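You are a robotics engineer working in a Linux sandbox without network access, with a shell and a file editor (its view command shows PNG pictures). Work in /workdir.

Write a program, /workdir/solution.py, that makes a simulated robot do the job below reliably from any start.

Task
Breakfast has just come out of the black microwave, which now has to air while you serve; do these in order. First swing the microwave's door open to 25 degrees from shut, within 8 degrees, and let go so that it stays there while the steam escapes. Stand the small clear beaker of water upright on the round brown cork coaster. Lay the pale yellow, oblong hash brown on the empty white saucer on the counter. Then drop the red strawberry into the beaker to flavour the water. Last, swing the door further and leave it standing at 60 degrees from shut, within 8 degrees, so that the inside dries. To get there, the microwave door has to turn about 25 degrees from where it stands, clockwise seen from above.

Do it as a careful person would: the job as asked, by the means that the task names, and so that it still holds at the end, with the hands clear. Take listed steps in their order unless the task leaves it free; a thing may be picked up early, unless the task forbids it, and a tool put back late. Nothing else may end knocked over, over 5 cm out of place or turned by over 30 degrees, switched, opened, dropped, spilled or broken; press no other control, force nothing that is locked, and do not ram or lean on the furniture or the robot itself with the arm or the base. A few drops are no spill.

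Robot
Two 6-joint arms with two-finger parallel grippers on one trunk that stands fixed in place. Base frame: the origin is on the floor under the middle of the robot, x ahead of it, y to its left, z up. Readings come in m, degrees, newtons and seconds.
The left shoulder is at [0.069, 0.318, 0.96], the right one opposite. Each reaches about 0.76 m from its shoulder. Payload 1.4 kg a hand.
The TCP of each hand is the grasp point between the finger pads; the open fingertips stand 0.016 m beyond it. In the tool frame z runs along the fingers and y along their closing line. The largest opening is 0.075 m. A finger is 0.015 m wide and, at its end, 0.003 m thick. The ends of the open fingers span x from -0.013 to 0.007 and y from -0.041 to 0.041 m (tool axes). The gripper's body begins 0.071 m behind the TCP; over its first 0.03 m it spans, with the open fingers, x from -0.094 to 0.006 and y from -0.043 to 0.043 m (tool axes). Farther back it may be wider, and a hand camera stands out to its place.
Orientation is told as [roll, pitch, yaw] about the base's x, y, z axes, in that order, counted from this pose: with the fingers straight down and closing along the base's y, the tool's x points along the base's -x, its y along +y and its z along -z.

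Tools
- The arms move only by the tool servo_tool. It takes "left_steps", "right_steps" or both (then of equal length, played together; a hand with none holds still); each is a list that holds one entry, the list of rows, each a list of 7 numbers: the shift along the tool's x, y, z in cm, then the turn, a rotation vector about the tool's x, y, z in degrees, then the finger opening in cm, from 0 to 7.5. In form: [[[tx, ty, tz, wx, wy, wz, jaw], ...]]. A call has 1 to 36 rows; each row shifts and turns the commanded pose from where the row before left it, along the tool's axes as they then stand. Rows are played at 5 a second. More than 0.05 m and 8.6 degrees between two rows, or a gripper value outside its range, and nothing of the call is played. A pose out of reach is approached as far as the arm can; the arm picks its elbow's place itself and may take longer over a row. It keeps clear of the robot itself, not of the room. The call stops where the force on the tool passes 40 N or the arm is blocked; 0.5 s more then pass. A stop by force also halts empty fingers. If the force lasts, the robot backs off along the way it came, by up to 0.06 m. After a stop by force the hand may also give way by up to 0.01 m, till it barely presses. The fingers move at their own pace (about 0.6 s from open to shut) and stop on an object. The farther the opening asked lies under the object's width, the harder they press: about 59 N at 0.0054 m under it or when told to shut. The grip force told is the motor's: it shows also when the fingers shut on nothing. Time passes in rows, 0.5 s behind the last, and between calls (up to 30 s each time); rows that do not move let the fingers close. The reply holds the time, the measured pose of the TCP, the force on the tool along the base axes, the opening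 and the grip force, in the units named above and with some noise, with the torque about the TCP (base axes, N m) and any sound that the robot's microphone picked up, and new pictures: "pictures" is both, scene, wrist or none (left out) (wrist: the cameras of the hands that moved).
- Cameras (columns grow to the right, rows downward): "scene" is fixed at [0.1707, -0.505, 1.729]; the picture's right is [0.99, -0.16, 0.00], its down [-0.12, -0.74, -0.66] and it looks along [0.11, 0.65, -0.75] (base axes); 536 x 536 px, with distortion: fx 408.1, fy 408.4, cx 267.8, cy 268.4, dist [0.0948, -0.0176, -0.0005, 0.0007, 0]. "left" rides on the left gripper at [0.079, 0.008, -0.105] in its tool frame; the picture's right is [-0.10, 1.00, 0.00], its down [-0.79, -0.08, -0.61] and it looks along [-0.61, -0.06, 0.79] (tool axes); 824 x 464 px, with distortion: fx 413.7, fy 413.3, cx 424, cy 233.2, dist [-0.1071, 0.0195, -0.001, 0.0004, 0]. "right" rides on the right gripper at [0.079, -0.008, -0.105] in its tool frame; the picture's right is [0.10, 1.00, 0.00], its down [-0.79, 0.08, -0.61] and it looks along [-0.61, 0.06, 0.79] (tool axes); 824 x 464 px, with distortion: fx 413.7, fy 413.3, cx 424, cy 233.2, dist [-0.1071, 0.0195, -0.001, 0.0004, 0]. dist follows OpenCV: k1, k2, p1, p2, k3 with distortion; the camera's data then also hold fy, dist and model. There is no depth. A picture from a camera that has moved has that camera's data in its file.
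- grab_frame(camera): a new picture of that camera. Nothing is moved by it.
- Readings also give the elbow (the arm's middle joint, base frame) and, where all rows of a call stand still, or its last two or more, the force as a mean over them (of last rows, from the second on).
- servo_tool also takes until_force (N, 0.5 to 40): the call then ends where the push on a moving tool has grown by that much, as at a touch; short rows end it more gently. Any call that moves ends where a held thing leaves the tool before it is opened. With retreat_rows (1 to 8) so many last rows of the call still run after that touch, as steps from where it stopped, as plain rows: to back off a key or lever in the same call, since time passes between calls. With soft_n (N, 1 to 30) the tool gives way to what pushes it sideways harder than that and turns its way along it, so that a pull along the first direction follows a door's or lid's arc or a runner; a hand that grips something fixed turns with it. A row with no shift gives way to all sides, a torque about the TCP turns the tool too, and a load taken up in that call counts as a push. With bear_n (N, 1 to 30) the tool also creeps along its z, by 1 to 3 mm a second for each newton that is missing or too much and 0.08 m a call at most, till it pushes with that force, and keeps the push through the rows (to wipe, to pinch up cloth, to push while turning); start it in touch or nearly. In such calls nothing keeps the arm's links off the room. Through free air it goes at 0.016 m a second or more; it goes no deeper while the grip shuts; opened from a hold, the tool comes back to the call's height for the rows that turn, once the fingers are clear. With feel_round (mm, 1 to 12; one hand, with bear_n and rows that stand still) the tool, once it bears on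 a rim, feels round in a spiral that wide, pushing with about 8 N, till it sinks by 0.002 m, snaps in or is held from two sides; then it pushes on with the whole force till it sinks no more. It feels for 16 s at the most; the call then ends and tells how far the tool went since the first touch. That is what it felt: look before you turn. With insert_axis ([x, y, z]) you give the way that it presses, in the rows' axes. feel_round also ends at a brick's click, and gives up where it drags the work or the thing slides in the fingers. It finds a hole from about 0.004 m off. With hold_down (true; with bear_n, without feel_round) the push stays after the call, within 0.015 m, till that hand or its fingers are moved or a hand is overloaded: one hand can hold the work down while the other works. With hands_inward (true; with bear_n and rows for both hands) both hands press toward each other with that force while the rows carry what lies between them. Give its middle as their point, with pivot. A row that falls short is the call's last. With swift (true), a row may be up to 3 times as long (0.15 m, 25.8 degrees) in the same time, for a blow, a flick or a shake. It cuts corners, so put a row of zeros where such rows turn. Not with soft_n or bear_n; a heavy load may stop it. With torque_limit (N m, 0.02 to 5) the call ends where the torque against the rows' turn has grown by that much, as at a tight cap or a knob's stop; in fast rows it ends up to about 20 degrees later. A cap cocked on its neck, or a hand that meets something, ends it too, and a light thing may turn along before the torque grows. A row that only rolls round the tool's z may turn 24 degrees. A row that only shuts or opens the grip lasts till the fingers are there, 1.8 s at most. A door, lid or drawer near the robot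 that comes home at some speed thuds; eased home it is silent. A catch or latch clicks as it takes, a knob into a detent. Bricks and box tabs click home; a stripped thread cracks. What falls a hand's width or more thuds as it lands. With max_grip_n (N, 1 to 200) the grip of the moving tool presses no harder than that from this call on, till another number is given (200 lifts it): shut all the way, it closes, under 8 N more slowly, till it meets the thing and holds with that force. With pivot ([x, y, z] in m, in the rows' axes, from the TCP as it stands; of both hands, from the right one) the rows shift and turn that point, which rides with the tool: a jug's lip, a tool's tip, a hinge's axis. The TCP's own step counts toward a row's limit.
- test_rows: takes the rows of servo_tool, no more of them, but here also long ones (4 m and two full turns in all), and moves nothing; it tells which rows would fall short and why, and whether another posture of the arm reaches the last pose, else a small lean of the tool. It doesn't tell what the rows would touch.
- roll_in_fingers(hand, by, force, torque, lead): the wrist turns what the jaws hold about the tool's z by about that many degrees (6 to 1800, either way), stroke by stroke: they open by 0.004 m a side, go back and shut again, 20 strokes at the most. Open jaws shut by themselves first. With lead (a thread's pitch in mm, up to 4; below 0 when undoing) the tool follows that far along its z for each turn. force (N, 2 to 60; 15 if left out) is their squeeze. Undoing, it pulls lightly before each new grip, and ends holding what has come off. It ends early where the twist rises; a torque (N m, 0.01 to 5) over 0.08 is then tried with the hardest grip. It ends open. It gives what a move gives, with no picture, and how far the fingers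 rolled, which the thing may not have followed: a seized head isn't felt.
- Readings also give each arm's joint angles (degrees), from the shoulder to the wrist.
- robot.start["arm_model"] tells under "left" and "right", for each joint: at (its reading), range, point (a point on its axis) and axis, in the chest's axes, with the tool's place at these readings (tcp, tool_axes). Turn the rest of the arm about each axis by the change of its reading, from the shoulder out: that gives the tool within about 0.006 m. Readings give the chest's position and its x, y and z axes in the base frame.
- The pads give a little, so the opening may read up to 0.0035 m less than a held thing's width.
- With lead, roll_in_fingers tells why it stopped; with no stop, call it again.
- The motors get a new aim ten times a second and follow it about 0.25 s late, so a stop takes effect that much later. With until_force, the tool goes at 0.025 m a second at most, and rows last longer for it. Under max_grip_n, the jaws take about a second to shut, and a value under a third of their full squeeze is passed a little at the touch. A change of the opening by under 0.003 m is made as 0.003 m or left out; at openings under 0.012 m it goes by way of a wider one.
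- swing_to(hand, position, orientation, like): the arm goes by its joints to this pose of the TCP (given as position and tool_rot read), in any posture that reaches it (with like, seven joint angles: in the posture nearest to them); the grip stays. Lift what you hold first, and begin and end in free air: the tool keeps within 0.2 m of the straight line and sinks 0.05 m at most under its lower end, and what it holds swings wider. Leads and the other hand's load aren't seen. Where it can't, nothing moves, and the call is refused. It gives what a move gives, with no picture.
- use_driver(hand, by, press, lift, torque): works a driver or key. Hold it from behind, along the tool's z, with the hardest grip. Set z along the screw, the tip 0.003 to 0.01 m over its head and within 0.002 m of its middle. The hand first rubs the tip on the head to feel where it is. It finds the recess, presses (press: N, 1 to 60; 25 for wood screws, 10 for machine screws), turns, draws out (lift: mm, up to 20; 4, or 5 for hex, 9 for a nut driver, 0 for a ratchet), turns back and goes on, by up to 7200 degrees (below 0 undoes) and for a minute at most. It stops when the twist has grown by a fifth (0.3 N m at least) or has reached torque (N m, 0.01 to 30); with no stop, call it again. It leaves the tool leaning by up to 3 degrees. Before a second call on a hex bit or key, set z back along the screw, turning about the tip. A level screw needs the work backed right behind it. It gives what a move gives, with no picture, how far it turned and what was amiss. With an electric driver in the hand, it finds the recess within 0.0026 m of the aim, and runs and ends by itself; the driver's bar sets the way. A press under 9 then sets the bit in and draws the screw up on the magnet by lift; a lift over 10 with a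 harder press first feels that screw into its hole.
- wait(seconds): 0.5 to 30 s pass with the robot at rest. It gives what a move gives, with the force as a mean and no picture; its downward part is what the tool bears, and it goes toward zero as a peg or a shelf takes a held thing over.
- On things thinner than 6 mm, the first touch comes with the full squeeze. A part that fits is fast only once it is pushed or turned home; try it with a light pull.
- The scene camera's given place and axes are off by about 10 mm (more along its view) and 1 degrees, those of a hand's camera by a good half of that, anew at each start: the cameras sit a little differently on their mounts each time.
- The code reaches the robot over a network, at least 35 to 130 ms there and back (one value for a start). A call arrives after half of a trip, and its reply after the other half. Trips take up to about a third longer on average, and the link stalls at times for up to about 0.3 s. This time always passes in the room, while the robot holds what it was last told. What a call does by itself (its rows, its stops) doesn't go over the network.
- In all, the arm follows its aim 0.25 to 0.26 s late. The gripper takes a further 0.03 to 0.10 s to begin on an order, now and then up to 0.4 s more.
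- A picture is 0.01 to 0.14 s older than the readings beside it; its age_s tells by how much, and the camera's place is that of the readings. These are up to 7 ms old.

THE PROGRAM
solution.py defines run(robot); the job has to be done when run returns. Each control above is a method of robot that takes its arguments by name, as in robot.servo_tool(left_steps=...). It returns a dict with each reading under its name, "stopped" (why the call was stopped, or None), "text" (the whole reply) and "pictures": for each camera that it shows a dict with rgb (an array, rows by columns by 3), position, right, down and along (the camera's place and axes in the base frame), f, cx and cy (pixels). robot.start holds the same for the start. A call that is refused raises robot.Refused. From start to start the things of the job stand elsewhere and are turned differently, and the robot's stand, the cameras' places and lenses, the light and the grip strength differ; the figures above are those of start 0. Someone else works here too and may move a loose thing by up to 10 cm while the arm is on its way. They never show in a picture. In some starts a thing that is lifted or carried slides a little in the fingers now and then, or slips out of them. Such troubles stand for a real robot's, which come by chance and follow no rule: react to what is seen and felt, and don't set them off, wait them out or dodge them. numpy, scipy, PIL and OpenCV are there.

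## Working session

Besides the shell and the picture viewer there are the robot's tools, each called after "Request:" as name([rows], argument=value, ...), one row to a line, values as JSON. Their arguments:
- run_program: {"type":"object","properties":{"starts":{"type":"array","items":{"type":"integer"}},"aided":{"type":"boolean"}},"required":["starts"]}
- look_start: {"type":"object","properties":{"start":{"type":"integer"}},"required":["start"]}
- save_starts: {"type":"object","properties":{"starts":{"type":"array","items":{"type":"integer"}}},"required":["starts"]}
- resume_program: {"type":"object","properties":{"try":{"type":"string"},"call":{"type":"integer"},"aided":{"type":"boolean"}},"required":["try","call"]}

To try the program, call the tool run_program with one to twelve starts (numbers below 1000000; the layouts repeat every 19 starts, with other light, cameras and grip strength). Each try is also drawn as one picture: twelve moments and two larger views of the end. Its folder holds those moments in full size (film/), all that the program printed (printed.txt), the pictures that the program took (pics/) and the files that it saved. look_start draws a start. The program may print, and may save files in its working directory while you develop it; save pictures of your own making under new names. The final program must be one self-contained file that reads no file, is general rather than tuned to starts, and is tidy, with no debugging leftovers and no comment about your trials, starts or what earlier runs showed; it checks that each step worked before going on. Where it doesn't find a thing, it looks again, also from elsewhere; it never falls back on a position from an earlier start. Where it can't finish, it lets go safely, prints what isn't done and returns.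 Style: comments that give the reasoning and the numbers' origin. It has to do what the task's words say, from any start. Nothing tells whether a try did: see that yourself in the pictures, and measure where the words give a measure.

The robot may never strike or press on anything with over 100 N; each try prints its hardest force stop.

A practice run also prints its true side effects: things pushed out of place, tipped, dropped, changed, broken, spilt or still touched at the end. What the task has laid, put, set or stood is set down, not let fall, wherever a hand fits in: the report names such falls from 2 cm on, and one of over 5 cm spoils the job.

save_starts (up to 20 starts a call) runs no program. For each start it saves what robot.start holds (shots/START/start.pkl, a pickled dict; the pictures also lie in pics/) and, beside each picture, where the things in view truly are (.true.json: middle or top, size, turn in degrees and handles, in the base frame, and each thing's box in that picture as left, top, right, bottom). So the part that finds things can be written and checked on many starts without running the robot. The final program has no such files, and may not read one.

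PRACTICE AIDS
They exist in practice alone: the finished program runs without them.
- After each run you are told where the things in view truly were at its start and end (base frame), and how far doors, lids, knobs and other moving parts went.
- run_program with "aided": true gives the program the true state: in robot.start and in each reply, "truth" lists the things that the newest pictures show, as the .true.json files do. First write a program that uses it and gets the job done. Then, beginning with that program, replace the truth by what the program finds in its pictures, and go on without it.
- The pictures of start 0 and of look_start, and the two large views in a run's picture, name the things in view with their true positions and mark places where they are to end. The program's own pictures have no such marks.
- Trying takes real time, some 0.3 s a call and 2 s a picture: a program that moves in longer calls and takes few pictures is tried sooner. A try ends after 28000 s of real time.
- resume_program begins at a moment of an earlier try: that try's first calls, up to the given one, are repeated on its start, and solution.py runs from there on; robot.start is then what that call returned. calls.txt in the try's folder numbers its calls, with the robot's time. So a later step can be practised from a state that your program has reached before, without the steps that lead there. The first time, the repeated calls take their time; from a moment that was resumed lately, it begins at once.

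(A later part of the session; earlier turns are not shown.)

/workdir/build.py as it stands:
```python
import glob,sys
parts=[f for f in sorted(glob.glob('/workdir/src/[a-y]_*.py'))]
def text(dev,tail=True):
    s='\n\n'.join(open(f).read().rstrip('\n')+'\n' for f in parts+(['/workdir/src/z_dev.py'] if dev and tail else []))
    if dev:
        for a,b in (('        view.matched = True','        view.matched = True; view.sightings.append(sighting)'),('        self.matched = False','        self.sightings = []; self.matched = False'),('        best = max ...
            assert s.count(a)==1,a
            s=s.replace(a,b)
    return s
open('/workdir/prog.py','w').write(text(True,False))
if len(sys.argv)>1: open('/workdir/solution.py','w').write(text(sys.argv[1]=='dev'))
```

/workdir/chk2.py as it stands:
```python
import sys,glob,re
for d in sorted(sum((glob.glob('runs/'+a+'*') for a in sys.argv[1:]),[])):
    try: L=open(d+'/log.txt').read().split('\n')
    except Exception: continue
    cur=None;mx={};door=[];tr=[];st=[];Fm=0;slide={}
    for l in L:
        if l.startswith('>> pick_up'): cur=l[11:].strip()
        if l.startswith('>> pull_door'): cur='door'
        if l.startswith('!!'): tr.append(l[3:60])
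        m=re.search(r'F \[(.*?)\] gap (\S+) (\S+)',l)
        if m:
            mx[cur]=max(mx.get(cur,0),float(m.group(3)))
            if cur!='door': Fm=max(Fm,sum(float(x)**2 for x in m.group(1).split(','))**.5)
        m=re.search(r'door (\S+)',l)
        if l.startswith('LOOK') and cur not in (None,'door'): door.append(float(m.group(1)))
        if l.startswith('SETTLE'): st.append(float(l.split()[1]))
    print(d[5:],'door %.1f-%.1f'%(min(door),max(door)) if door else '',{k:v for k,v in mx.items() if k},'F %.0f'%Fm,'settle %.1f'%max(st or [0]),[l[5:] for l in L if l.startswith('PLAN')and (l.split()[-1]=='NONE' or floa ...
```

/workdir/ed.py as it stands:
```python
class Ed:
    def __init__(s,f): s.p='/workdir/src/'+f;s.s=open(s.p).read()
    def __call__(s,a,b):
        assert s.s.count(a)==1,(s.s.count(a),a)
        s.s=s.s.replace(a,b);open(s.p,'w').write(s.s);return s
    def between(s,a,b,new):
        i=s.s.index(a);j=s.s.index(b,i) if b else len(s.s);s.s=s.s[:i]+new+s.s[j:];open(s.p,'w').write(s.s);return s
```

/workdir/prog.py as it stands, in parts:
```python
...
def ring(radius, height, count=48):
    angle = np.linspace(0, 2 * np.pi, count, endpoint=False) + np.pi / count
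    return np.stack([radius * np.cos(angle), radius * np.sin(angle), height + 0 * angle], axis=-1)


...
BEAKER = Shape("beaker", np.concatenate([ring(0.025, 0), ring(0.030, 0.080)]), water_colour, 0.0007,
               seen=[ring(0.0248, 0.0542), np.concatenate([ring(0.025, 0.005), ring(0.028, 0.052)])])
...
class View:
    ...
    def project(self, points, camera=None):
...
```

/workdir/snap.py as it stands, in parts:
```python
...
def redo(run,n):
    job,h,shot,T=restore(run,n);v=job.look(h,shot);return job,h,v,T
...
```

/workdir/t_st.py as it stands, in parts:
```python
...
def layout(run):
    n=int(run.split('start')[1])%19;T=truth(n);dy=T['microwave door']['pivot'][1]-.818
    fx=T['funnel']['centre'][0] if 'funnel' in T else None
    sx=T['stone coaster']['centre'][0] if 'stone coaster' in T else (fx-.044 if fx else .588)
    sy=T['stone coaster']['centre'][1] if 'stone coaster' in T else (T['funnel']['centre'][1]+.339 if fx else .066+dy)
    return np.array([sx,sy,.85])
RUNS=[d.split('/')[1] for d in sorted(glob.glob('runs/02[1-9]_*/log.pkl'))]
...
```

View /workdir/v/a.png

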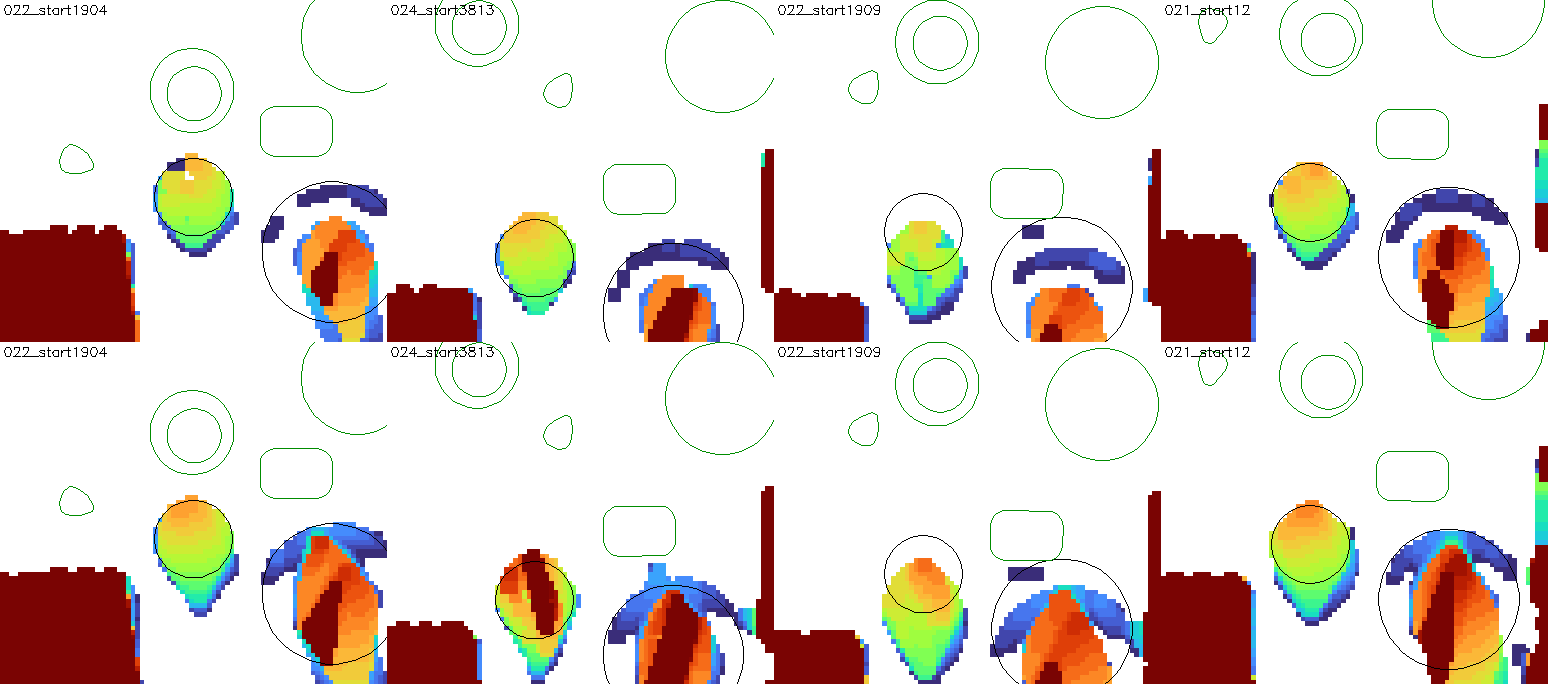

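```bash
cd /workdir && cat > tmp_a.py <<'EOF'
from t_st import *
ims=[]
for run,n in (('024_start3818',7),('024_start3808',7),('022_start1904',4),('024_start3813',5),('021_start12',8),('022_start1905',7)):
    job,h,v,T=redo(run,n);w=job.world;sx=layout(run)
    light,red,blue=v.channels;shade=np.clip(light,-.9,.15)
    bare=(light>-1.1)&(abs(red+.13*shade)<.09)&(abs(blue-.17*shade)<.09)
    k=2*round(.55/max(v.camera[0][2]-w.level,.1))+1
    bare=cv2.erode(bare.astype(np.uint8),np.ones((k,k)))*v.free
    e=cv2.medianBlur(np.uint8(np.clip(1000*abs(light-cv2.GaussianBlur(light,(0,0),k/2)),0,255)),3*k)
    # bumps: both curvatures of the same sign
    l=cv2.GaussianBlur(light,(0,0),k/5)
    det=cv2.Sobel(l,-1,2,0)*cv2.Sobel(l,-1,0,2)-(cv2.Sobel(l,-1,1,1))**2
    m=cv2.medianBlur(np.uint8(np.clip(np.sqrt(abs(det))*k*k*25,0,255)),3*k)
    Q=v.project(np.concatenate([ring(.05,0)+sx,ring(.08,0)+sx+[.06,.154,0],ring(.05,.1)+sx]));c=Q.mean(0);r=int(np.ptp(Q,axis=0).max()*.55)
    cut=lambda im:cv2.resize(cv2.getRectSubPix(np.ascontiguousarray(im),(2*r,2*r),(float(c[0]),float(c[1]))),(270,270))
    def show(x,t):
        o=np.dstack([np.uint8(np.clip(x*2.,0,255))]*3);o[(bare>0)&(x<t)]=(0,120,0);o[(bare>0)&(x>=t)]=(255,0,0);return cut(o)
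    ims.append(np.vstack([cut(np.array(v.picture['rgb'])),show(e,40),show(m,40)]))
cv2.imwrite('v/a.png',np.hstack(ims)[...,::-1])
EOF
python tmp_a.py
```

```text
(no output)
```

View /workdir/v/a.png

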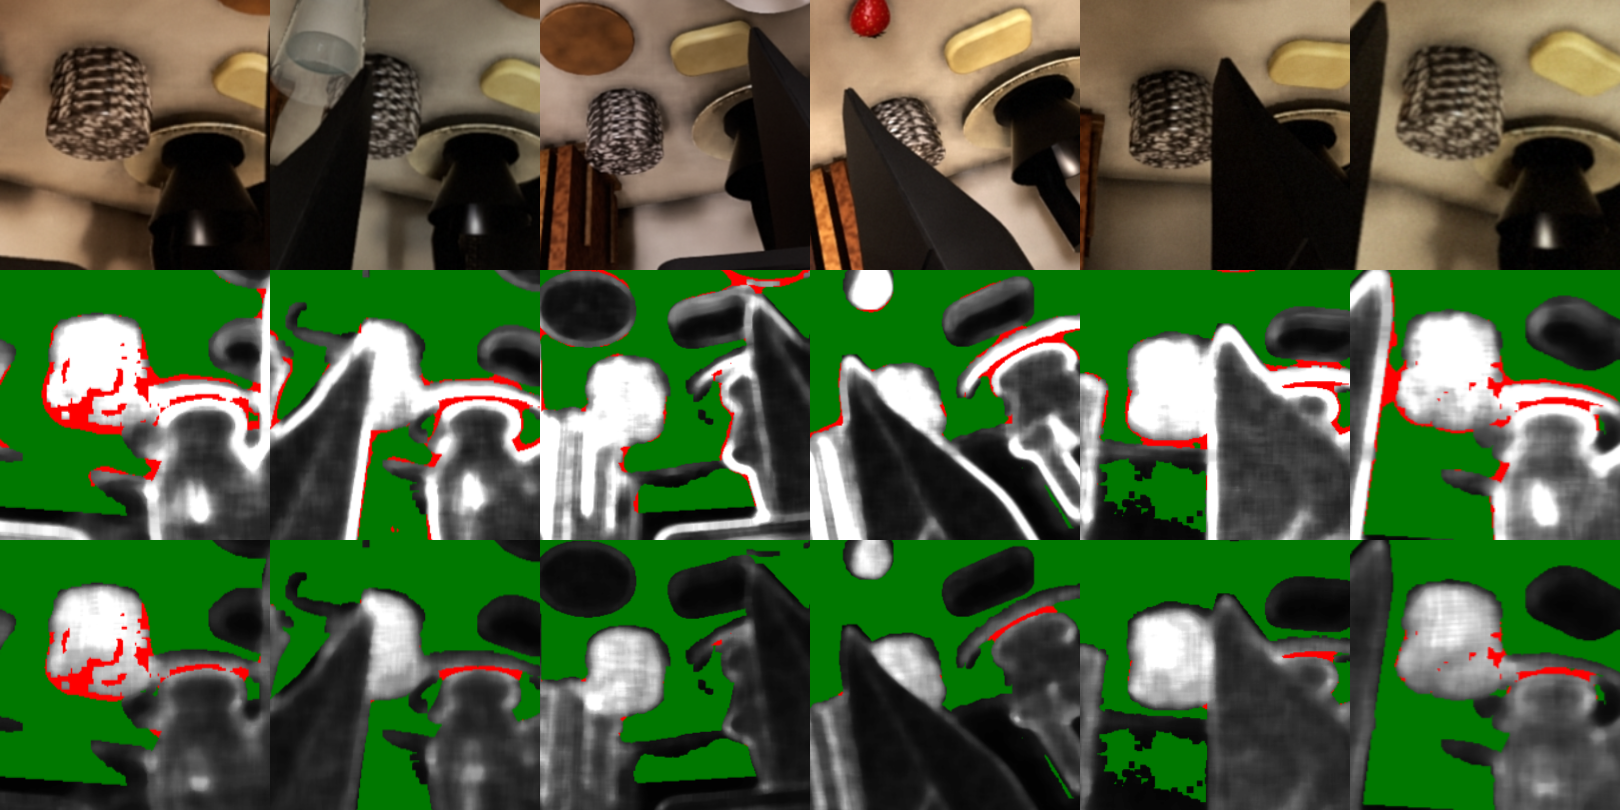

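```bash
cd /workdir && cat > tmp_a.py <<'EOF'
from ed import Ed
e=Ed('d_room.py')
e.between('''        # Stone can have the counter's colour''','''        if world.things[BEAKER] in world''','''        bare = cv2.erode(bare.astype(np.uint8), patch) * view.free
        # Stone can have the counter's colour, but it is mottled: its brightness curves both ways
        # at once, by 90 and more on this scale, where edges and shadows stay under 55.
        soft = cv2.GaussianBlur(light, (0, 0), len(patch) / 5)
        xx, yy, xy = (cv2.Sobel(soft, -1, *orders) for orders in ((2, 0), (0, 2), (1, 1)))
        mottle = np.minimum(25 * patch.size * np.sqrt(abs(xx * yy - xy ** 2)), 255)
        bare *= cv2.medianBlur(mottle.astype(np.uint8), 3 * len(patch)) < 62
''')
e=Ed('../t_st.py')
e("return np.array([sx,sy,.85])","return np.array([{9:.621}.get(n,sx),sy,.85])")
EOF
python tmp_a.py && python build.py && (python t_cm.py 022_start1904 024_start3813 024_start3818 024_start3808 & python t_st.py > o3.txt 2>&1; wait); paste o1.txt <(cut -c15- o2.txt) <(cut -c15- o3.txt)
```

```text
021_start1      2/ -1 h  4.5 b 4.1	  2/ -2 h  6.5 b 7.5	  2/ -2 h  4.5 b 4.1
021_start12     2/ -1 h  3.1 b 0.9	  1/ -2 h  8.0 b 0.9	  2/ -1 h  3.1 b 0.9
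021_start14     4/ -1 h  5.5 b 1.6	 -1/ -2 h  7.8 b 1.6	  2/ -1 h  6.1 b 1.6
021_start15     2/ -2 h 10.9 b 0.9	 -0/ -2 h 11.1 b 0.9	  2/ -2 h 10.9 b 0.9
021_start6     14/  0 h  8.1 b 2.7	  2/ -2 h 10.0 b 2.8	  2/ -1 h  8.2 b 2.7
022_start1900  28/  4 h  5.0 b 1.9	  2/ -2 h  8.7 b 1.9	  2/ -2 h  5.0 b 1.9
022_start1902  10/  1 h  2.4 b 1.9	  0/ -2 h  4.1 b 2.7	  3/ -1 h  3.5 b 2.1
022_start1903   6/ -2 h 17.4 b 1.5	  1/ -2 h 17.7 b 1.5	  6/ -2 h 17.4 b 1.5
022_start1904   6/ -2 h  5.9 b 1.7	  1/ -2 h 13.5 b 1.7	  1/ -2 h  6.6 b 1.7
022_start1905  28/  8 h  2.6 b 7.2	  2/ -2 h  5.1 b 7.2	  7/ -0 h  6.1 b 7.2
022_start1909  28/ 22 h  6.4 b 1.5	 23/ 20 h  8.7 b 1.5	  2/ -1 h  6.5 b 1.5
023_start1907   2/ -2 h  3.4 b 1.2	 -2/ -2 h  3.8 b 1.2	  2/ -2 h  3.4 b 1.2
024_start3808  57/ 32 h  2.8 b 0.7	  0/ -2 h  7.6 b 0.7	  5/ -1 h  3.6 b 0.7
024_start3810   0/ -1 h 10.6 b 0.5	 -1/ -2 h 15.9 b 0.5	  0/ -1 h 10.6 b 0.5
024_start3811   8/ -2 h  2.6 b 1.4	  1/ -2 h  2.8 b 1.5	  2/ -2 h  2.6 b 1.4
024_start3813   4/ -2 h  5.0 b 1.0	 -0/ -2 h 10.7 b 1.0	  4/ -2 h  5.2 b 1.0
024_start3816  19/  4 h  7.5 b 0.9	  2/ -2 h  7.5 b 0.9	  4/ -0 h  7.5 b 0.9
024_start3817  10/  0 h  2.7 b 2.1	  3/ -2 h  6.4 b 2.3	  3/ -0 h  3.2 b 2.3
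024_start3818  50/ 32 h  4.8 b 0.5	  3/ -1 h  9.9 b 0.5	  9/  1 h  8.6 b 0.5
```

View /workdir/v/a.png

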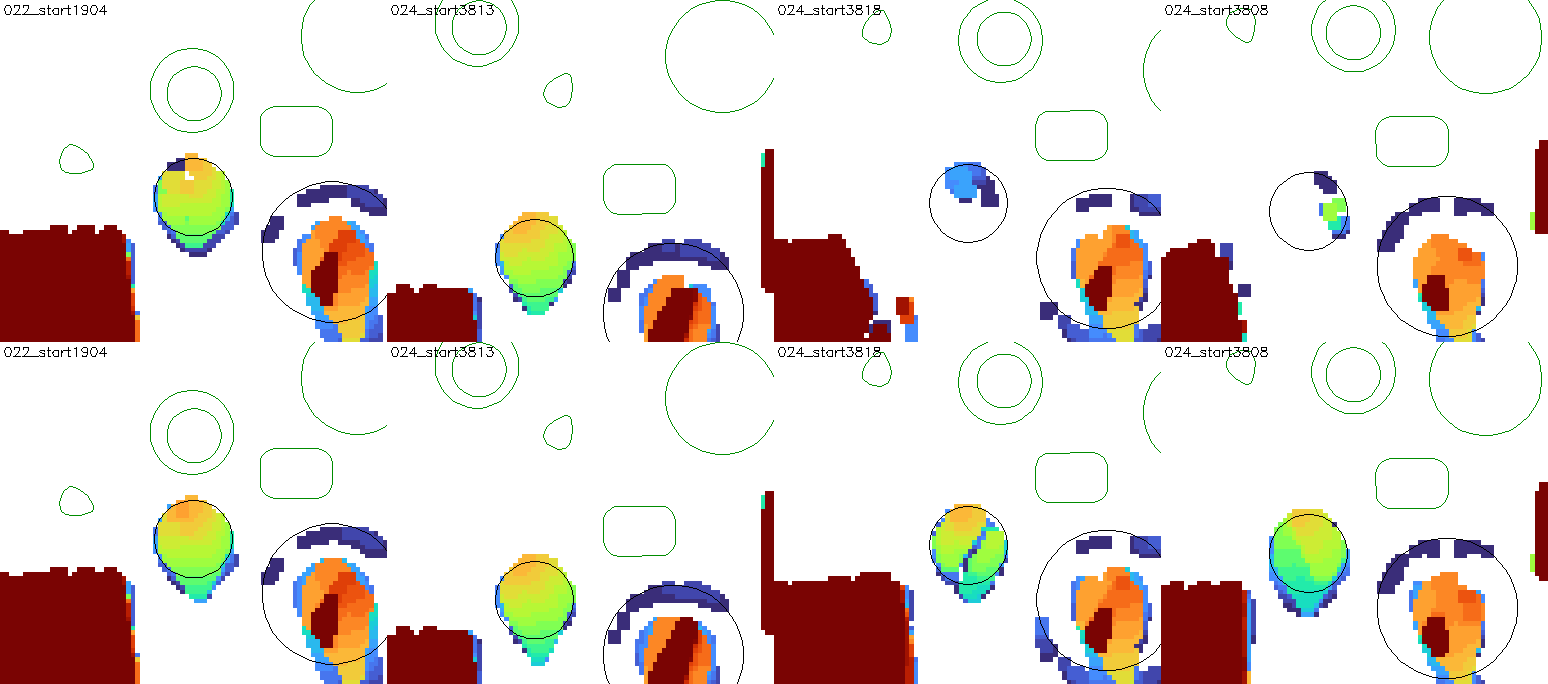

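```bash
cd /workdir && python build.py dev && python -c "import solution"
```

```text
(no output)
```

Request:
run_program(starts=[5701,5706,5712,5714,5715,5711,5718,5703])

```text
start 5701: the program ran to its end; ended at 269 s after 154 calls; force stops 0; side effects: none; picture: runs/025_start5701/film.png
truly, at the start (base frame, m): microwave door middle [0.493, 0.626, 1.006], turned to 0.0 degrees (shut 0.0, open 100.0); water beaker middle [0.427, -0.03, 0.89], turned -67.0 degrees; cork coaster middle [0.405, 0.101, 0.853], turned -177.0 degrees; hash brown middle [0.49, 0.234, 0.858], turned -94.0 degrees; side saucer middle [0.369, 0.248, 0.863], turned -113.0 degrees; strawberry middle [0.542, -0.022, 0.865], turned -55.0 degrees; microwave start button middle [0.477, 0.355, 0.901], slid to -0.0 (shut 0.0, open 0.002); microwave stop button middle [0.477, 0.399, 0.901], slid to -0.0 (shut 0.0, open 0.002); microwave time dial middle [0.468, 0.377, 1.012], turned to 0.0 degrees (shut 0.0, open 330.0); stone coaster middle [0.565, 0.067, 0.888], turned -90.0 degrees; stone coaster middle [0.565, 0.067, 0.877], turned -90.0 degrees; saucer middle [0.627, 0.22, 0.863], turned -80.0 degrees; stone coaster middle [0.566, 0.065, 0.899], turned -90.0 degrees; stone coaster middle [0.565, 0.065, 0.91], turned -90.0 degrees; stone coaster middle [0.566, 0.064, 0.866], turned -90.0 degrees; stone coaster middle [0.568, 0.064, 0.855], turned -90.0 degrees
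truly, at the end (base frame, m): microwave door middle [0.318, 0.712, 1.006], turned to 60.9 degrees (shut 0.0, open 100.0); water beaker middle [0.403, 0.1, 0.896], turned -67.0 degrees; cork coaster middle [0.405, 0.101, 0.853], turned -177.0 degrees; hash brown middle [0.367, 0.243, 0.871], turned -104.0 degrees; side saucer middle [0.368, 0.248, 0.863], turned -114.0 degrees; strawberry middle [0.396, 0.097, 0.913], turned -36.0 degrees; toothpick canister middle [0.385, 0.865, 0.925], turned -90.0 degrees; funnel middle [0.609, -0.273, 0.97], turned -90.0 degrees; kettle lid middle [-0.225, 0.4, 1.06], turned -90.0 degrees; stove kettle middle [-0.237, 0.39, 1.034], turned -140.0 degrees
truly, parts that move: microwave door turns from 0 (shut) to 100 (open) degrees: 0 at the start, 0 to 60.9 on the way, 60.9 at the end; microwave start button slides from 0 (shut) to 2 (open) mm: -0 at the start, -0 to -0 on the way, -0 at the end; microwave stop button slides from 0 (shut) to 2 (open) mm: -0 at the start, -0 to -0 on the way, -0 at the end; microwave time dial turns from 0 (shut) to 330 (open) degrees: 0 at the start, 0 to 0 on the way, 0 at the end; microwave turntable turns from 0 (shut) to 90 (open) degrees: 0 at the start, 0 to 0 on the way, 0 at the end

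start 5706: the program ran to its end; ended at 398 s after 228 calls; force stops 0; side effects: none; picture: runs/025_start5706/film.png
truly, at the start (base frame, m): microwave door middle [0.493, 0.626, 1.006], turned to 0.0 degrees (shut 0.0, open 100.0); water beaker middle [0.465, -0.097, 0.89], turned -16.0 degrees; cork coaster middle [0.419, 0.064, 0.853], turned -53.0 degrees; hash brown middle [0.534, 0.091, 0.858], turned 81.0 degrees; side saucer middle [0.399, 0.257, 0.863], turned -129.0 degrees; strawberry middle [0.546, -0.034, 0.865], turned 123.0 degrees; microwave start button middle [0.477, 0.355, 0.901], slid to -0.0 (shut 0.0, open 0.002); microwave stop button middle [0.477, 0.399, 0.901], slid to -0.0 (shut 0.0, open 0.002); microwave time dial middle [0.468, 0.377, 1.012], turned to 0.0 degrees (shut 0.0, open 330.0); funnel middle [0.668, -0.273, 0.97], turned -90.0 degrees; saucer middle [0.685, 0.22, 0.863], turned -80.0 degrees; stone coaster middle [0.625, 0.064, 0.866], turned -90.0 degrees; stone coaster middle [0.627, 0.064, 0.855], turned -90.0 degrees; coffee dripper middle [0.69, 0.218, 0.946], turned -20.0 degrees; jute shopping bag middle [0.414, -0.68, 0.805], turned -90.0 degrees; utensil holder middle [0.433, -0.548, 1.237], turned -90.0 degrees
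truly, at the end (base frame, m): microwave door middle [0.319, 0.711, 1.006], turned to 60.3 degrees (shut 0.0, open 100.0); water beaker middle [0.418, 0.064, 0.896], turned -13.0 degrees; cork coaster middle [0.419, 0.064, 0.853], turned -53.0 degrees; hash brown middle [0.399, 0.259, 0.873], turned 41.0 degrees; side saucer middle [0.399, 0.257, 0.863], turned -129.0 degrees; strawberry middle [0.407, 0.063, 0.904], turned 30.0 degrees; toothpick canister middle [0.385, 0.865, 0.925], turned -90.0 degrees; utensil holder middle [0.433, -0.548, 1.237], turned -90.0 degrees; table fork middle [0.445, -0.537, 1.263], turned 92.0 degrees; kettle lid middle [-0.225, 0.4, 1.06], turned -90.0 degrees; stove kettle middle [-0.237, 0.39, 1.034], turned -140.0 degrees
truly, parts that move: microwave door turns from 0 (shut) to 100 (open) degrees: 0 at the start, 0 to 60.3 on the way, 60.3 at the end; microwave start button slides from 0 (shut) to 2 (open) mm: -0 at the start, -0 to -0 on the way, -0 at the end; microwave stop button slides from 0 (shut) to 2 (open) mm: -0 at the start, -0 to -0 on the way, -0 at the end; microwave time dial turns from 0 (shut) to 330 (open) degrees: 0 at the start, 0 to 0 on the way, 0 at the end; microwave turntable turns from 0 (shut) to 90 (open) degrees: 0 at the start, 0 to 0 on the way, 0 at the end
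Trouble: the hash brown slipped out of the fingers
Trouble: the hash brown slipped out of the fingers

start 5712: the program ran to its end; ended at 386 s after 235 calls; force stops 0; side effects: none; picture: runs/025_start5712/film.png
truly, at the start (base frame, m): microwave door middle [0.443, 0.626, 1.006], turned to 0.0 degrees (shut 0.0, open 100.0); water beaker middle [0.327, -0.121, 0.89], turned 142.0 degrees; cork coaster middle [0.368, 0.078, 0.853], turned -51.0 degrees; hash brown middle [0.482, 0.18, 0.858], turned -90.0 degrees; side saucer middle [0.332, 0.267, 0.863], turned -15.0 degrees; strawberry middle [0.362, -0.042, 0.865], turned 176.0 degrees; toothpick canister middle [0.335, 0.865, 0.925], turned -90.0 degrees; funnel middle [0.599, -0.273, 0.97], turned -90.0 degrees; microwave stop button middle [0.427, 0.399, 0.901], slid to -0.0 (shut 0.0, open 0.002); serving board middle [0.677, -0.184, 0.97], turned -90.0 degrees; serving board middle [0.677, -0.152, 0.963], turned -90.0 degrees; microwave turntable middle [0.601, 0.618, 0.898], turned to 0.0 degrees (shut 0.0, open 90.0); board rack middle [0.677, -0.104, 0.915], turned -90.0 degrees; jute shopping bag middle [0.364, -0.68, 0.805], turned -90.0 degrees; serving board middle [0.677, -0.12, 0.985], turned -90.0 degrees; serving board middle [0.677, -0.088, 0.968], turned -90.0 degrees
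truly, at the end (base frame, m): microwave door middle [0.27, 0.71, 1.006], turned to 60.1 degrees (shut 0.0, open 100.0); water beaker middle [0.366, 0.077, 0.896], turned 142.0 degrees; cork coaster middle [0.368, 0.078, 0.853], turned -51.0 degrees; hash brown middle [0.346, 0.345, 0.871], turned -171.0 degrees; side saucer middle [0.35, 0.345, 0.863], turned -15.0 degrees; strawberry middle [0.372, 0.077, 0.907], turned 121.0 degrees; kettle lid middle [-0.275, 0.4, 1.06], turned -90.0 degrees; stove kettle middle [-0.287, 0.39, 1.034], turned -140.0 degrees; funnel middle [0.599, -0.273, 0.97], turned -90.0 degrees; toothpick canister middle [0.335, 0.865, 0.925], turned -90.0 degrees; frying pan middle [-0.362, 0.67, 0.963], turned -15.0 degrees
truly, parts that move: microwave door turns from 0 (shut) to 100 (open) degrees: 0 at the start, 0 to 60.1 on the way, 60.1 at the end; microwave stop button slides from 0 (shut) to 2 (open) mm: -0 at the start, -0 to -0 on the way, -0 at the end; microwave turntable turns from 0 (shut) to 90 (open) degrees: 0 at the start, 0 to 0 on the way, 0 at the end; microwave time dial turns from 0 (shut) to 330 (open) degrees: 0 at the start, 0 to 0 on the way, 0 at the end; microwave start button slides from 0 (shut) to 2 (open) mm: -0 at the start, -0 to -0 on the way, -0 at the end
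Trouble: the saucer is not to be seen past the hash brown
Trouble: there is no free way for the left arm

start 5714: the program ran to its end; ended at 280 s after 152 calls; force stops 0; side effects: none; picture: runs/025_start5714/film.png
truly, at the start (base frame, m): microwave door middle [0.493, 0.626, 1.006], turned to 0.0 degrees (shut 0.0, open 100.0); water beaker middle [0.38, -0.186, 0.89], turned 94.0 degrees; cork coaster middle [0.367, 0.107, 0.853], turned -169.0 degrees; hash brown middle [0.481, 0.18, 0.858], turned -90.0 degrees; side saucer middle [0.374, 0.292, 0.863], turned -2.0 degrees; strawberry middle [0.447, 0.011, 0.865], turned 123.0 degrees; microwave start button middle [0.477, 0.355, 0.901], slid to -0.0 (shut 0.0, open 0.002); microwave stop button middle [0.477, 0.399, 0.901], slid to -0.0 (shut 0.0, open 0.002); microwave time dial middle [0.468, 0.377, 1.012], turned to 0.0 degrees (shut 0.0, open 330.0); funnel middle [0.599, -0.273, 0.97], turned -90.0 degrees; saucer middle [0.616, 0.22, 0.863], turned -80.0 degrees; stone coaster middle [0.554, 0.067, 0.888], turned -90.0 degrees; stone coaster middle [0.554, 0.067, 0.877], turned -90.0 degrees; stone coaster middle [0.555, 0.065, 0.899], turned -90.0 degrees; stone coaster middle [0.554, 0.065, 0.91], turned -90.0 degrees; stone coaster middle [0.555, 0.064, 0.866], turned -90.0 degrees
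truly, at the end (base frame, m): microwave door middle [0.32, 0.71, 1.006], turned to 60.1 degrees (shut 0.0, open 100.0); water beaker middle [0.368, 0.107, 0.896], turned 93.0 degrees; cork coaster middle [0.367, 0.107, 0.853], turned -170.0 degrees; hash brown middle [0.375, 0.29, 0.873], turned -60.0 degrees; side saucer middle [0.374, 0.292, 0.863], turned -2.0 degrees; strawberry middle [0.365, 0.106, 0.912], turned 122.0 degrees; toothpick canister middle [0.385, 0.865, 0.925], turned -90.0 degrees; funnel middle [0.599, -0.273, 0.97], turned -90.0 degrees; kettle lid middle [-0.225, 0.4, 1.06], turned -90.0 degrees; stove kettle middle [-0.237, 0.39, 1.034], turned -140.0 degrees; serving board middle [0.676, -0.184, 0.97], turned -90.0 degrees
truly, parts that move: microwave door turns from 0 (shut) to 100 (open) degrees: 0 at the start, 0 to 60.1 on the way, 60.1 at the end; microwave start button slides from 0 (shut) to 2 (open) mm: -0 at the start, -0 to -0 on the way, -0 at the end; microwave stop button slides from 0 (shut) to 2 (open) mm: -0 at the start, -0 to -0 on the way, -0 at the end; microwave time dial turns from 0 (shut) to 330 (open) degrees: 0 at the start, 0 to 0 on the way, 0 at the end; microwave turntable turns from 0 (shut) to 90 (open) degrees: 0 at the start, 0 to 0 on the way, 0 at the end

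start 5715: the program ran to its end; ended at 332 s after 186 calls; force stops 0; side effects: none; picture: runs/025_start5715/film.png
truly, at the start (base frame, m): microwave door middle [0.493, 0.626, 1.006], turned to 0.0 degrees (shut 0.0, open 100.0); water beaker middle [0.431, -0.173, 0.89], turned -89.0 degrees; cork coaster middle [0.368, 0.168, 0.853], turned -167.0 degrees; hash brown middle [0.466, 0.195, 0.858], turned -101.0 degrees; side saucer middle [0.396, 0.345, 0.863], turned -142.0 degrees; strawberry middle [0.375, -0.045, 0.865], turned 174.0 degrees; microwave start button middle [0.477, 0.355, 0.901], slid to -0.0 (shut 0.0, open 0.002); microwave stop button middle [0.477, 0.399, 0.901], slid to -0.0 (shut 0.0, open 0.002); microwave time dial middle [0.468, 0.377, 1.012], turned to 0.0 degrees (shut 0.0, open 330.0); funnel middle [0.599, -0.273, 0.97], turned -90.0 degrees; saucer middle [0.616, 0.22, 0.863], turned -80.0 degrees; stone coaster middle [0.555, 0.067, 0.888], turned -90.0 degrees; stone coaster middle [0.555, 0.067, 0.877], turned -90.0 degrees; stone coaster middle [0.556, 0.065, 0.899], turned -90.0 degrees; stone coaster middle [0.555, 0.065, 0.91], turned -90.0 degrees; stone coaster middle [0.556, 0.064, 0.866], turned -90.0 degrees
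truly, at the end (base frame, m): microwave door middle [0.41, 0.638, 1.006], turned to 25.1 degrees (shut 0.0, open 100.0); water beaker middle [0.372, 0.168, 0.896], turned -51.0 degrees; cork coaster middle [0.368, 0.168, 0.853], turned -167.0 degrees; hash brown middle [0.397, 0.345, 0.872], turned -54.0 degrees; side saucer middle [0.396, 0.345, 0.863], turned -142.0 degrees; strawberry middle [0.377, 0.175, 0.913], turned 165.0 degrees; coffee dripper middle [0.621, 0.218, 0.946], turned -20.0 degrees; saucer middle [0.616, 0.22, 0.863], turned -80.0 degrees; microwave start button middle [0.477, 0.355, 0.901], slid to -0.0 (shut 0.0, open 0.002); microwave time dial middle [0.468, 0.377, 1.012], turned to 0.0 degrees (shut 0.0, open 330.0); stone coaster middle [0.555, 0.065, 0.91], turned -90.0 degrees; microwave stop button middle [0.477, 0.399, 0.901], slid to -0.0 (shut 0.0, open 0.002); stone coaster middle [0.556, 0.065, 0.899], turned -90.0 degrees; stone coaster middle [0.555, 0.067, 0.888], turned -90.0 degrees; stone coaster middle [0.555, 0.067, 0.877], turned -90.0 degrees; stone coaster middle [0.556, 0.064, 0.866], turned -90.0 degrees
truly, parts that move: microwave door turns from 0 (shut) to 100 (open) degrees: 0 at the start, 0 to 25.1 on the way, 25.1 at the end; microwave start button slides from 0 (shut) to 2 (open) mm: -0 at the start, -0 to -0 on the way, -0 at the end; microwave stop button slides from 0 (shut) to 2 (open) mm: -0 at the start, -0 to -0 on the way, -0 at the end; microwave time dial turns from 0 (shut) to 330 (open) degrees: 0 at the start, 0 to 0 on the way, 0 at the end; microwave turntable turns from 0 (shut) to 90 (open) degrees: 0 at the start, 0 to 0 on the way, 0 at the end
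Trouble: no hand can take the strawberry where it was
Trouble: no hand can take the strawberry where it was
Trouble: no hand can take the strawberry where it was
Trouble: no hand can take the strawberry where it was
Trouble: no hand can take the strawberry where it was
Trouble: no hand can take the strawberry where it was
Trouble: no hand can take the strawberry where it was
Not done: the strawberry in the beaker, the door at 60 degrees

start 5711: the program ran to its end; ended at 412 s after 238 calls; force stops 0; side effects: none; picture: runs/025_start5711/film.png
truly, at the start (base frame, m): microwave door middle [0.443, 0.676, 1.006], turned to 0.0 degrees (shut 0.0, open 100.0); water beaker middle [0.38, -0.07, 0.89], turned 35.0 degrees; cork coaster middle [0.398, 0.116, 0.853], turned -27.0 degrees; hash brown middle [0.48, 0.245, 0.858], turned -49.0 degrees; side saucer middle [0.352, 0.41, 0.863], turned -56.0 degrees; strawberry middle [0.546, 0.009, 0.865], turned -151.0 degrees; funnel middle [0.62, -0.223, 0.97], turned -90.0 degrees; microwave stop button middle [0.427, 0.449, 0.901], slid to -0.0 (shut 0.0, open 0.002); serving board middle [0.698, -0.134, 0.97], turned -90.0 degrees; toothpick canister middle [0.335, 0.915, 0.925], turned -90.0 degrees; serving board middle [0.698, -0.102, 0.963], turned -90.0 degrees; board rack middle [0.698, -0.054, 0.915], turned -90.0 degrees; serving board middle [0.698, -0.07, 0.985], turned -90.0 degrees; serving board middle [0.698, -0.038, 0.968], turned -90.0 degrees; serving board middle [0.698, -0.006, 0.961], turned -90.0 degrees; stone coaster middle [0.577, 0.114, 0.866], turned -90.0 degrees
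truly, at the end (base frame, m): microwave door middle [0.271, 0.759, 1.006], turned to 59.7 degrees (shut 0.0, open 100.0); water beaker middle [0.396, 0.116, 0.896], turned 14.0 degrees; cork coaster middle [0.399, 0.117, 0.853], turned -28.0 degrees; side saucer middle [0.352, 0.41, 0.863], turned -56.0 degrees; strawberry middle [0.398, 0.121, 0.912], turned -163.0 degrees; kettle lid middle [-0.275, 0.45, 1.06], turned -90.0 degrees; stove kettle middle [-0.287, 0.44, 1.034], turned -140.0 degrees; funnel middle [0.62, -0.223, 0.97], turned -90.0 degrees; toothpick canister middle [0.335, 0.915, 0.925], turned -90.0 degrees; frying pan middle [-0.362, 0.72, 0.963], turned -15.0 degrees
truly, parts that move: microwave door turns from 0 (shut) to 100 (open) degrees: 0 at the start, 0 to 59.7 on the way, 59.7 at the end; microwave stop button slides from 0 (shut) to 2 (open) mm: -0 at the start, -0 to -0 on the way, -0 at the end; microwave turntable turns from 0 (shut) to 90 (open) degrees: 0 at the start, 0 to 0 on the way, 0 at the end; microwave time dial turns from 0 (shut) to 330 (open) degrees: 0 at the start, 0 to 0 on the way, 0 at the end; microwave start button slides from 0 (shut) to 2 (open) mm: -0 at the start, -0 to -0 on the way, -0 at the end
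Trouble: the beaker is not in front of the hand
Trouble: the hash brown is not in front of the hand

start 5718: the program ran to its end; ended at 295 s after 160 calls; force stops 0; side effects: none; picture: runs/025_start5718/film.png
truly, at the start (base frame, m): microwave door middle [0.493, 0.676, 1.006], turned to 0.0 degrees (shut 0.0, open 100.0); water beaker middle [0.432, -0.07, 0.89], turned -71.0 degrees; cork coaster middle [0.376, 0.151, 0.853], turned -97.0 degrees; hash brown middle [0.483, 0.23, 0.858], turned -90.0 degrees; side saucer middle [0.41, 0.374, 0.863], turned 60.0 degrees; strawberry middle [0.36, 0.018, 0.865], turned -11.0 degrees; funnel middle [0.6, -0.223, 0.97], turned -90.0 degrees; serving board middle [0.678, -0.134, 0.97], turned -90.0 degrees; serving board middle [0.678, -0.102, 0.963], turned -90.0 degrees; board rack middle [0.678, -0.054, 0.915], turned -90.0 degrees; microwave stop button middle [0.477, 0.449, 0.901], slid to -0.0 (shut 0.0, open 0.002); serving board middle [0.678, -0.07, 0.985], turned -90.0 degrees; toothpick canister middle [0.385, 0.915, 0.925], turned -90.0 degrees; serving board middle [0.678, -0.038, 0.968], turned -90.0 degrees; microwave start button middle [0.477, 0.404, 0.901], slid to -0.0 (shut 0.0, open 0.002); microwave time dial middle [0.468, 0.427, 1.012], turned to 0.0 degrees (shut 0.0, open 330.0)
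truly, at the end (base frame, m): microwave door middle [0.321, 0.758, 1.006], turned to 59.2 degrees (shut 0.0, open 100.0); water beaker middle [0.377, 0.153, 0.896], turned -71.0 degrees; cork coaster middle [0.376, 0.151, 0.853], turned -97.0 degrees; hash brown middle [0.41, 0.375, 0.873], turned 18.0 degrees; side saucer middle [0.41, 0.374, 0.863], turned 60.0 degrees; strawberry middle [0.375, 0.158, 0.904], turned -13.0 degrees; toothpick canister middle [0.385, 0.915, 0.925], turned -90.0 degrees; funnel middle [0.6, -0.223, 0.97], turned -90.0 degrees; kettle lid middle [-0.225, 0.45, 1.06], turned -90.0 degrees; stove kettle middle [-0.237, 0.44, 1.034], turned -140.0 degrees
truly, parts that move: microwave door turns from 0 (shut) to 100 (open) degrees: 0 at the start, 0 to 59.2 on the way, 59.2 at the end; microwave stop button slides from 0 (shut) to 2 (open) mm: -0 at the start, -0 to -0 on the way, -0 at the end; microwave start button slides from 0 (shut) to 2 (open) mm: -0 at the start, -0 to -0 on the way, -0 at the end; microwave time dial turns from 0 (shut) to 330 (open) degrees: 0 at the start, 0 to 0 on the way, 0 at the end; microwave turntable turns from 0 (shut) to 90 (open) degrees: 0 at the start, 0 to 0 on the way, 0 at the end
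Trouble: the hash brown has been moved

start 5703: the program ran to its end; ended at 330 s after 158 calls; force stops 0; side effects: none; picture: runs/025_start5703/film.png
truly, at the start (base frame, m): microwave door middle [0.493, 0.626, 1.006], turned to 0.0 degrees (shut 0.0, open 100.0); water beaker middle [0.368, -0.081, 0.89], turned -82.0 degrees; cork coaster middle [0.397, 0.144, 0.853], turned 168.0 degrees; hash brown middle [0.495, 0.19, 0.858], turned -81.0 degrees; side saucer middle [0.405, 0.329, 0.863], turned -3.0 degrees; strawberry middle [0.347, 0.066, 0.865], turned -168.0 degrees; microwave start button middle [0.477, 0.355, 0.901], slid to -0.0 (shut 0.0, open 0.002); microwave stop button middle [0.477, 0.399, 0.901], slid to -0.0 (shut 0.0, open 0.002); microwave time dial middle [0.468, 0.377, 1.012], turned to 0.0 degrees (shut 0.0, open 330.0); funnel middle [0.633, -0.287, 0.97], turned -90.0 degrees; saucer middle [0.65, 0.206, 0.863], turned -80.0 degrees; stone coaster middle [0.588, 0.053, 0.888], turned -90.0 degrees; stone coaster middle [0.588, 0.053, 0.877], turned -90.0 degrees; stone coaster middle [0.589, 0.051, 0.899], turned -90.0 degrees; stone coaster middle [0.588, 0.051, 0.91], turned -90.0 degrees; stone coaster middle [0.589, 0.05, 0.866], turned -90.0 degrees
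truly, at the end (base frame, m): microwave door middle [0.32, 0.71, 1.006], turned to 60.1 degrees (shut 0.0, open 100.0); water beaker middle [0.401, 0.149, 0.896], turned -84.0 degrees; cork coaster middle [0.397, 0.144, 0.853], turned 168.0 degrees; hash brown middle [0.393, 0.316, 0.873], turned -52.0 degrees; side saucer middle [0.392, 0.325, 0.863], turned 0.0 degrees; strawberry middle [0.4, 0.145, 0.913], turned -164.0 degrees; toothpick canister middle [0.385, 0.865, 0.925], turned -90.0 degrees; kettle lid middle [-0.225, 0.4, 1.06], turned -90.0 degrees; funnel middle [0.633, -0.287, 0.97], turned -90.0 degrees; stove kettle middle [-0.237, 0.39, 1.034], turned -140.0 degrees
truly, parts that move: microwave door turns from 0 (shut) to 100 (open) degrees: 0 at the start, 0 to 60.1 on the way, 60.1 at the end; microwave start button slides from 0 (shut) to 2 (open) mm: -0 at the start, -0 to -0 on the way, -0 at the end; microwave stop button slides from 0 (shut) to 2 (open) mm: -0 at the start, -0 to -0 on the way, -0 at the end; microwave time dial turns from 0 (shut) to 330 (open) degrees: 0 at the start, 0 to 0 on the way, 0 at the end; microwave turntable turns from 0 (shut) to 90 (open) degrees: 0 at the start, 0 to 0 on the way, 0 at the end
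Trouble: the left arm was stopped: stopped in row 3 (left hand): the arm was blocked; the commanded pose is now the measured one
```

```bash
cd /workdir && python chk2.py 025 2>&1 | cut -c1-220 | head -120
```

```text
025_start5701 door 24.1-24.5 {'door': 35.1, 'beaker': 11.0, 'hash brown': 21.3, 'strawberry': 2.7} F 16 settle 11.3 ['hash brown 6.5 left [ 0.  0. 15.  0.  0.]', 'strawberry 7.2 right [180 -36  40 -18   0]', 'strawberry 
025_start5703 door 24.1-24.6 {'door': 38.9, 'beaker': 17.0, 'hash brown': 6.1, 'strawberry': 5.5} F 16 settle 10.6 ['hash brown 16.9 left [  0.   0. -10.   0.   0.]', 'hash brown 16.9 left [  0.   0. -10.   0.   0.]', 'h
025_start5706 door 23.2-23.8 {'door': 37.0, 'beaker': 16.0, 'hash brown': 24.8, 'strawberry': 2.0} F 14 settle 11.0 ['hash brown 11.8 left [180.     0.    46.     6.     0.01]', 'hash brown 11.5 left [180.     0.    46. 
025_start5711 door 22.6-23.2 {'door': 34.7, 'beaker': 17.9, 'hash brown': 2.2, 'strawberry': 1.6} F 16 settle 8.4 [] ['pick_up the beaker is not in front of the hand', 'pick_up the hash brown is not in front of the hand'
025_start5712 door 23.8-23.9 {'door': 33.9, 'beaker': 16.6, 'hash brown': 3.5, 'strawberry': 2.2} F 14 settle 7.4 [] ['look_around the saucer is not to be seen past the hash br', 'set_down the saucer is not to be seen pa
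025_start5714 door 24.0-24.7 {'door': 35.2, 'beaker': 13.8, 'hash brown': 2.4, 'strawberry': 2.2} F 13 settle 9.8 ['hash brown 4.4 left [  0.     0.   -10.     0.     0.01]'] [] END 637s
025_start5715 door 24.9-25.4 {'door': 34.4, 'beaker': 14.8, 'hash brown': 6.0, 'strawberry': 2.3} F 14 settle 8.6 ['hash brown 11.3 left [  0.   0. -10.   0.   0.]', 'hash brown 10.9 left [  0.   0. -10.   0.   0.]', 'ha
025_start5718 door 25.4-25.6 {'door': 35.2, 'beaker': 13.7, 'hash brown': 3.5, 'strawberry': 3.1} F 10 settle 13.7 ['hash brown 10.9 left [ 0.  0. 30. -6.  0.]', 'hash brown 11.1 left [  0.     0.   -10.    -6.     0.01]
```

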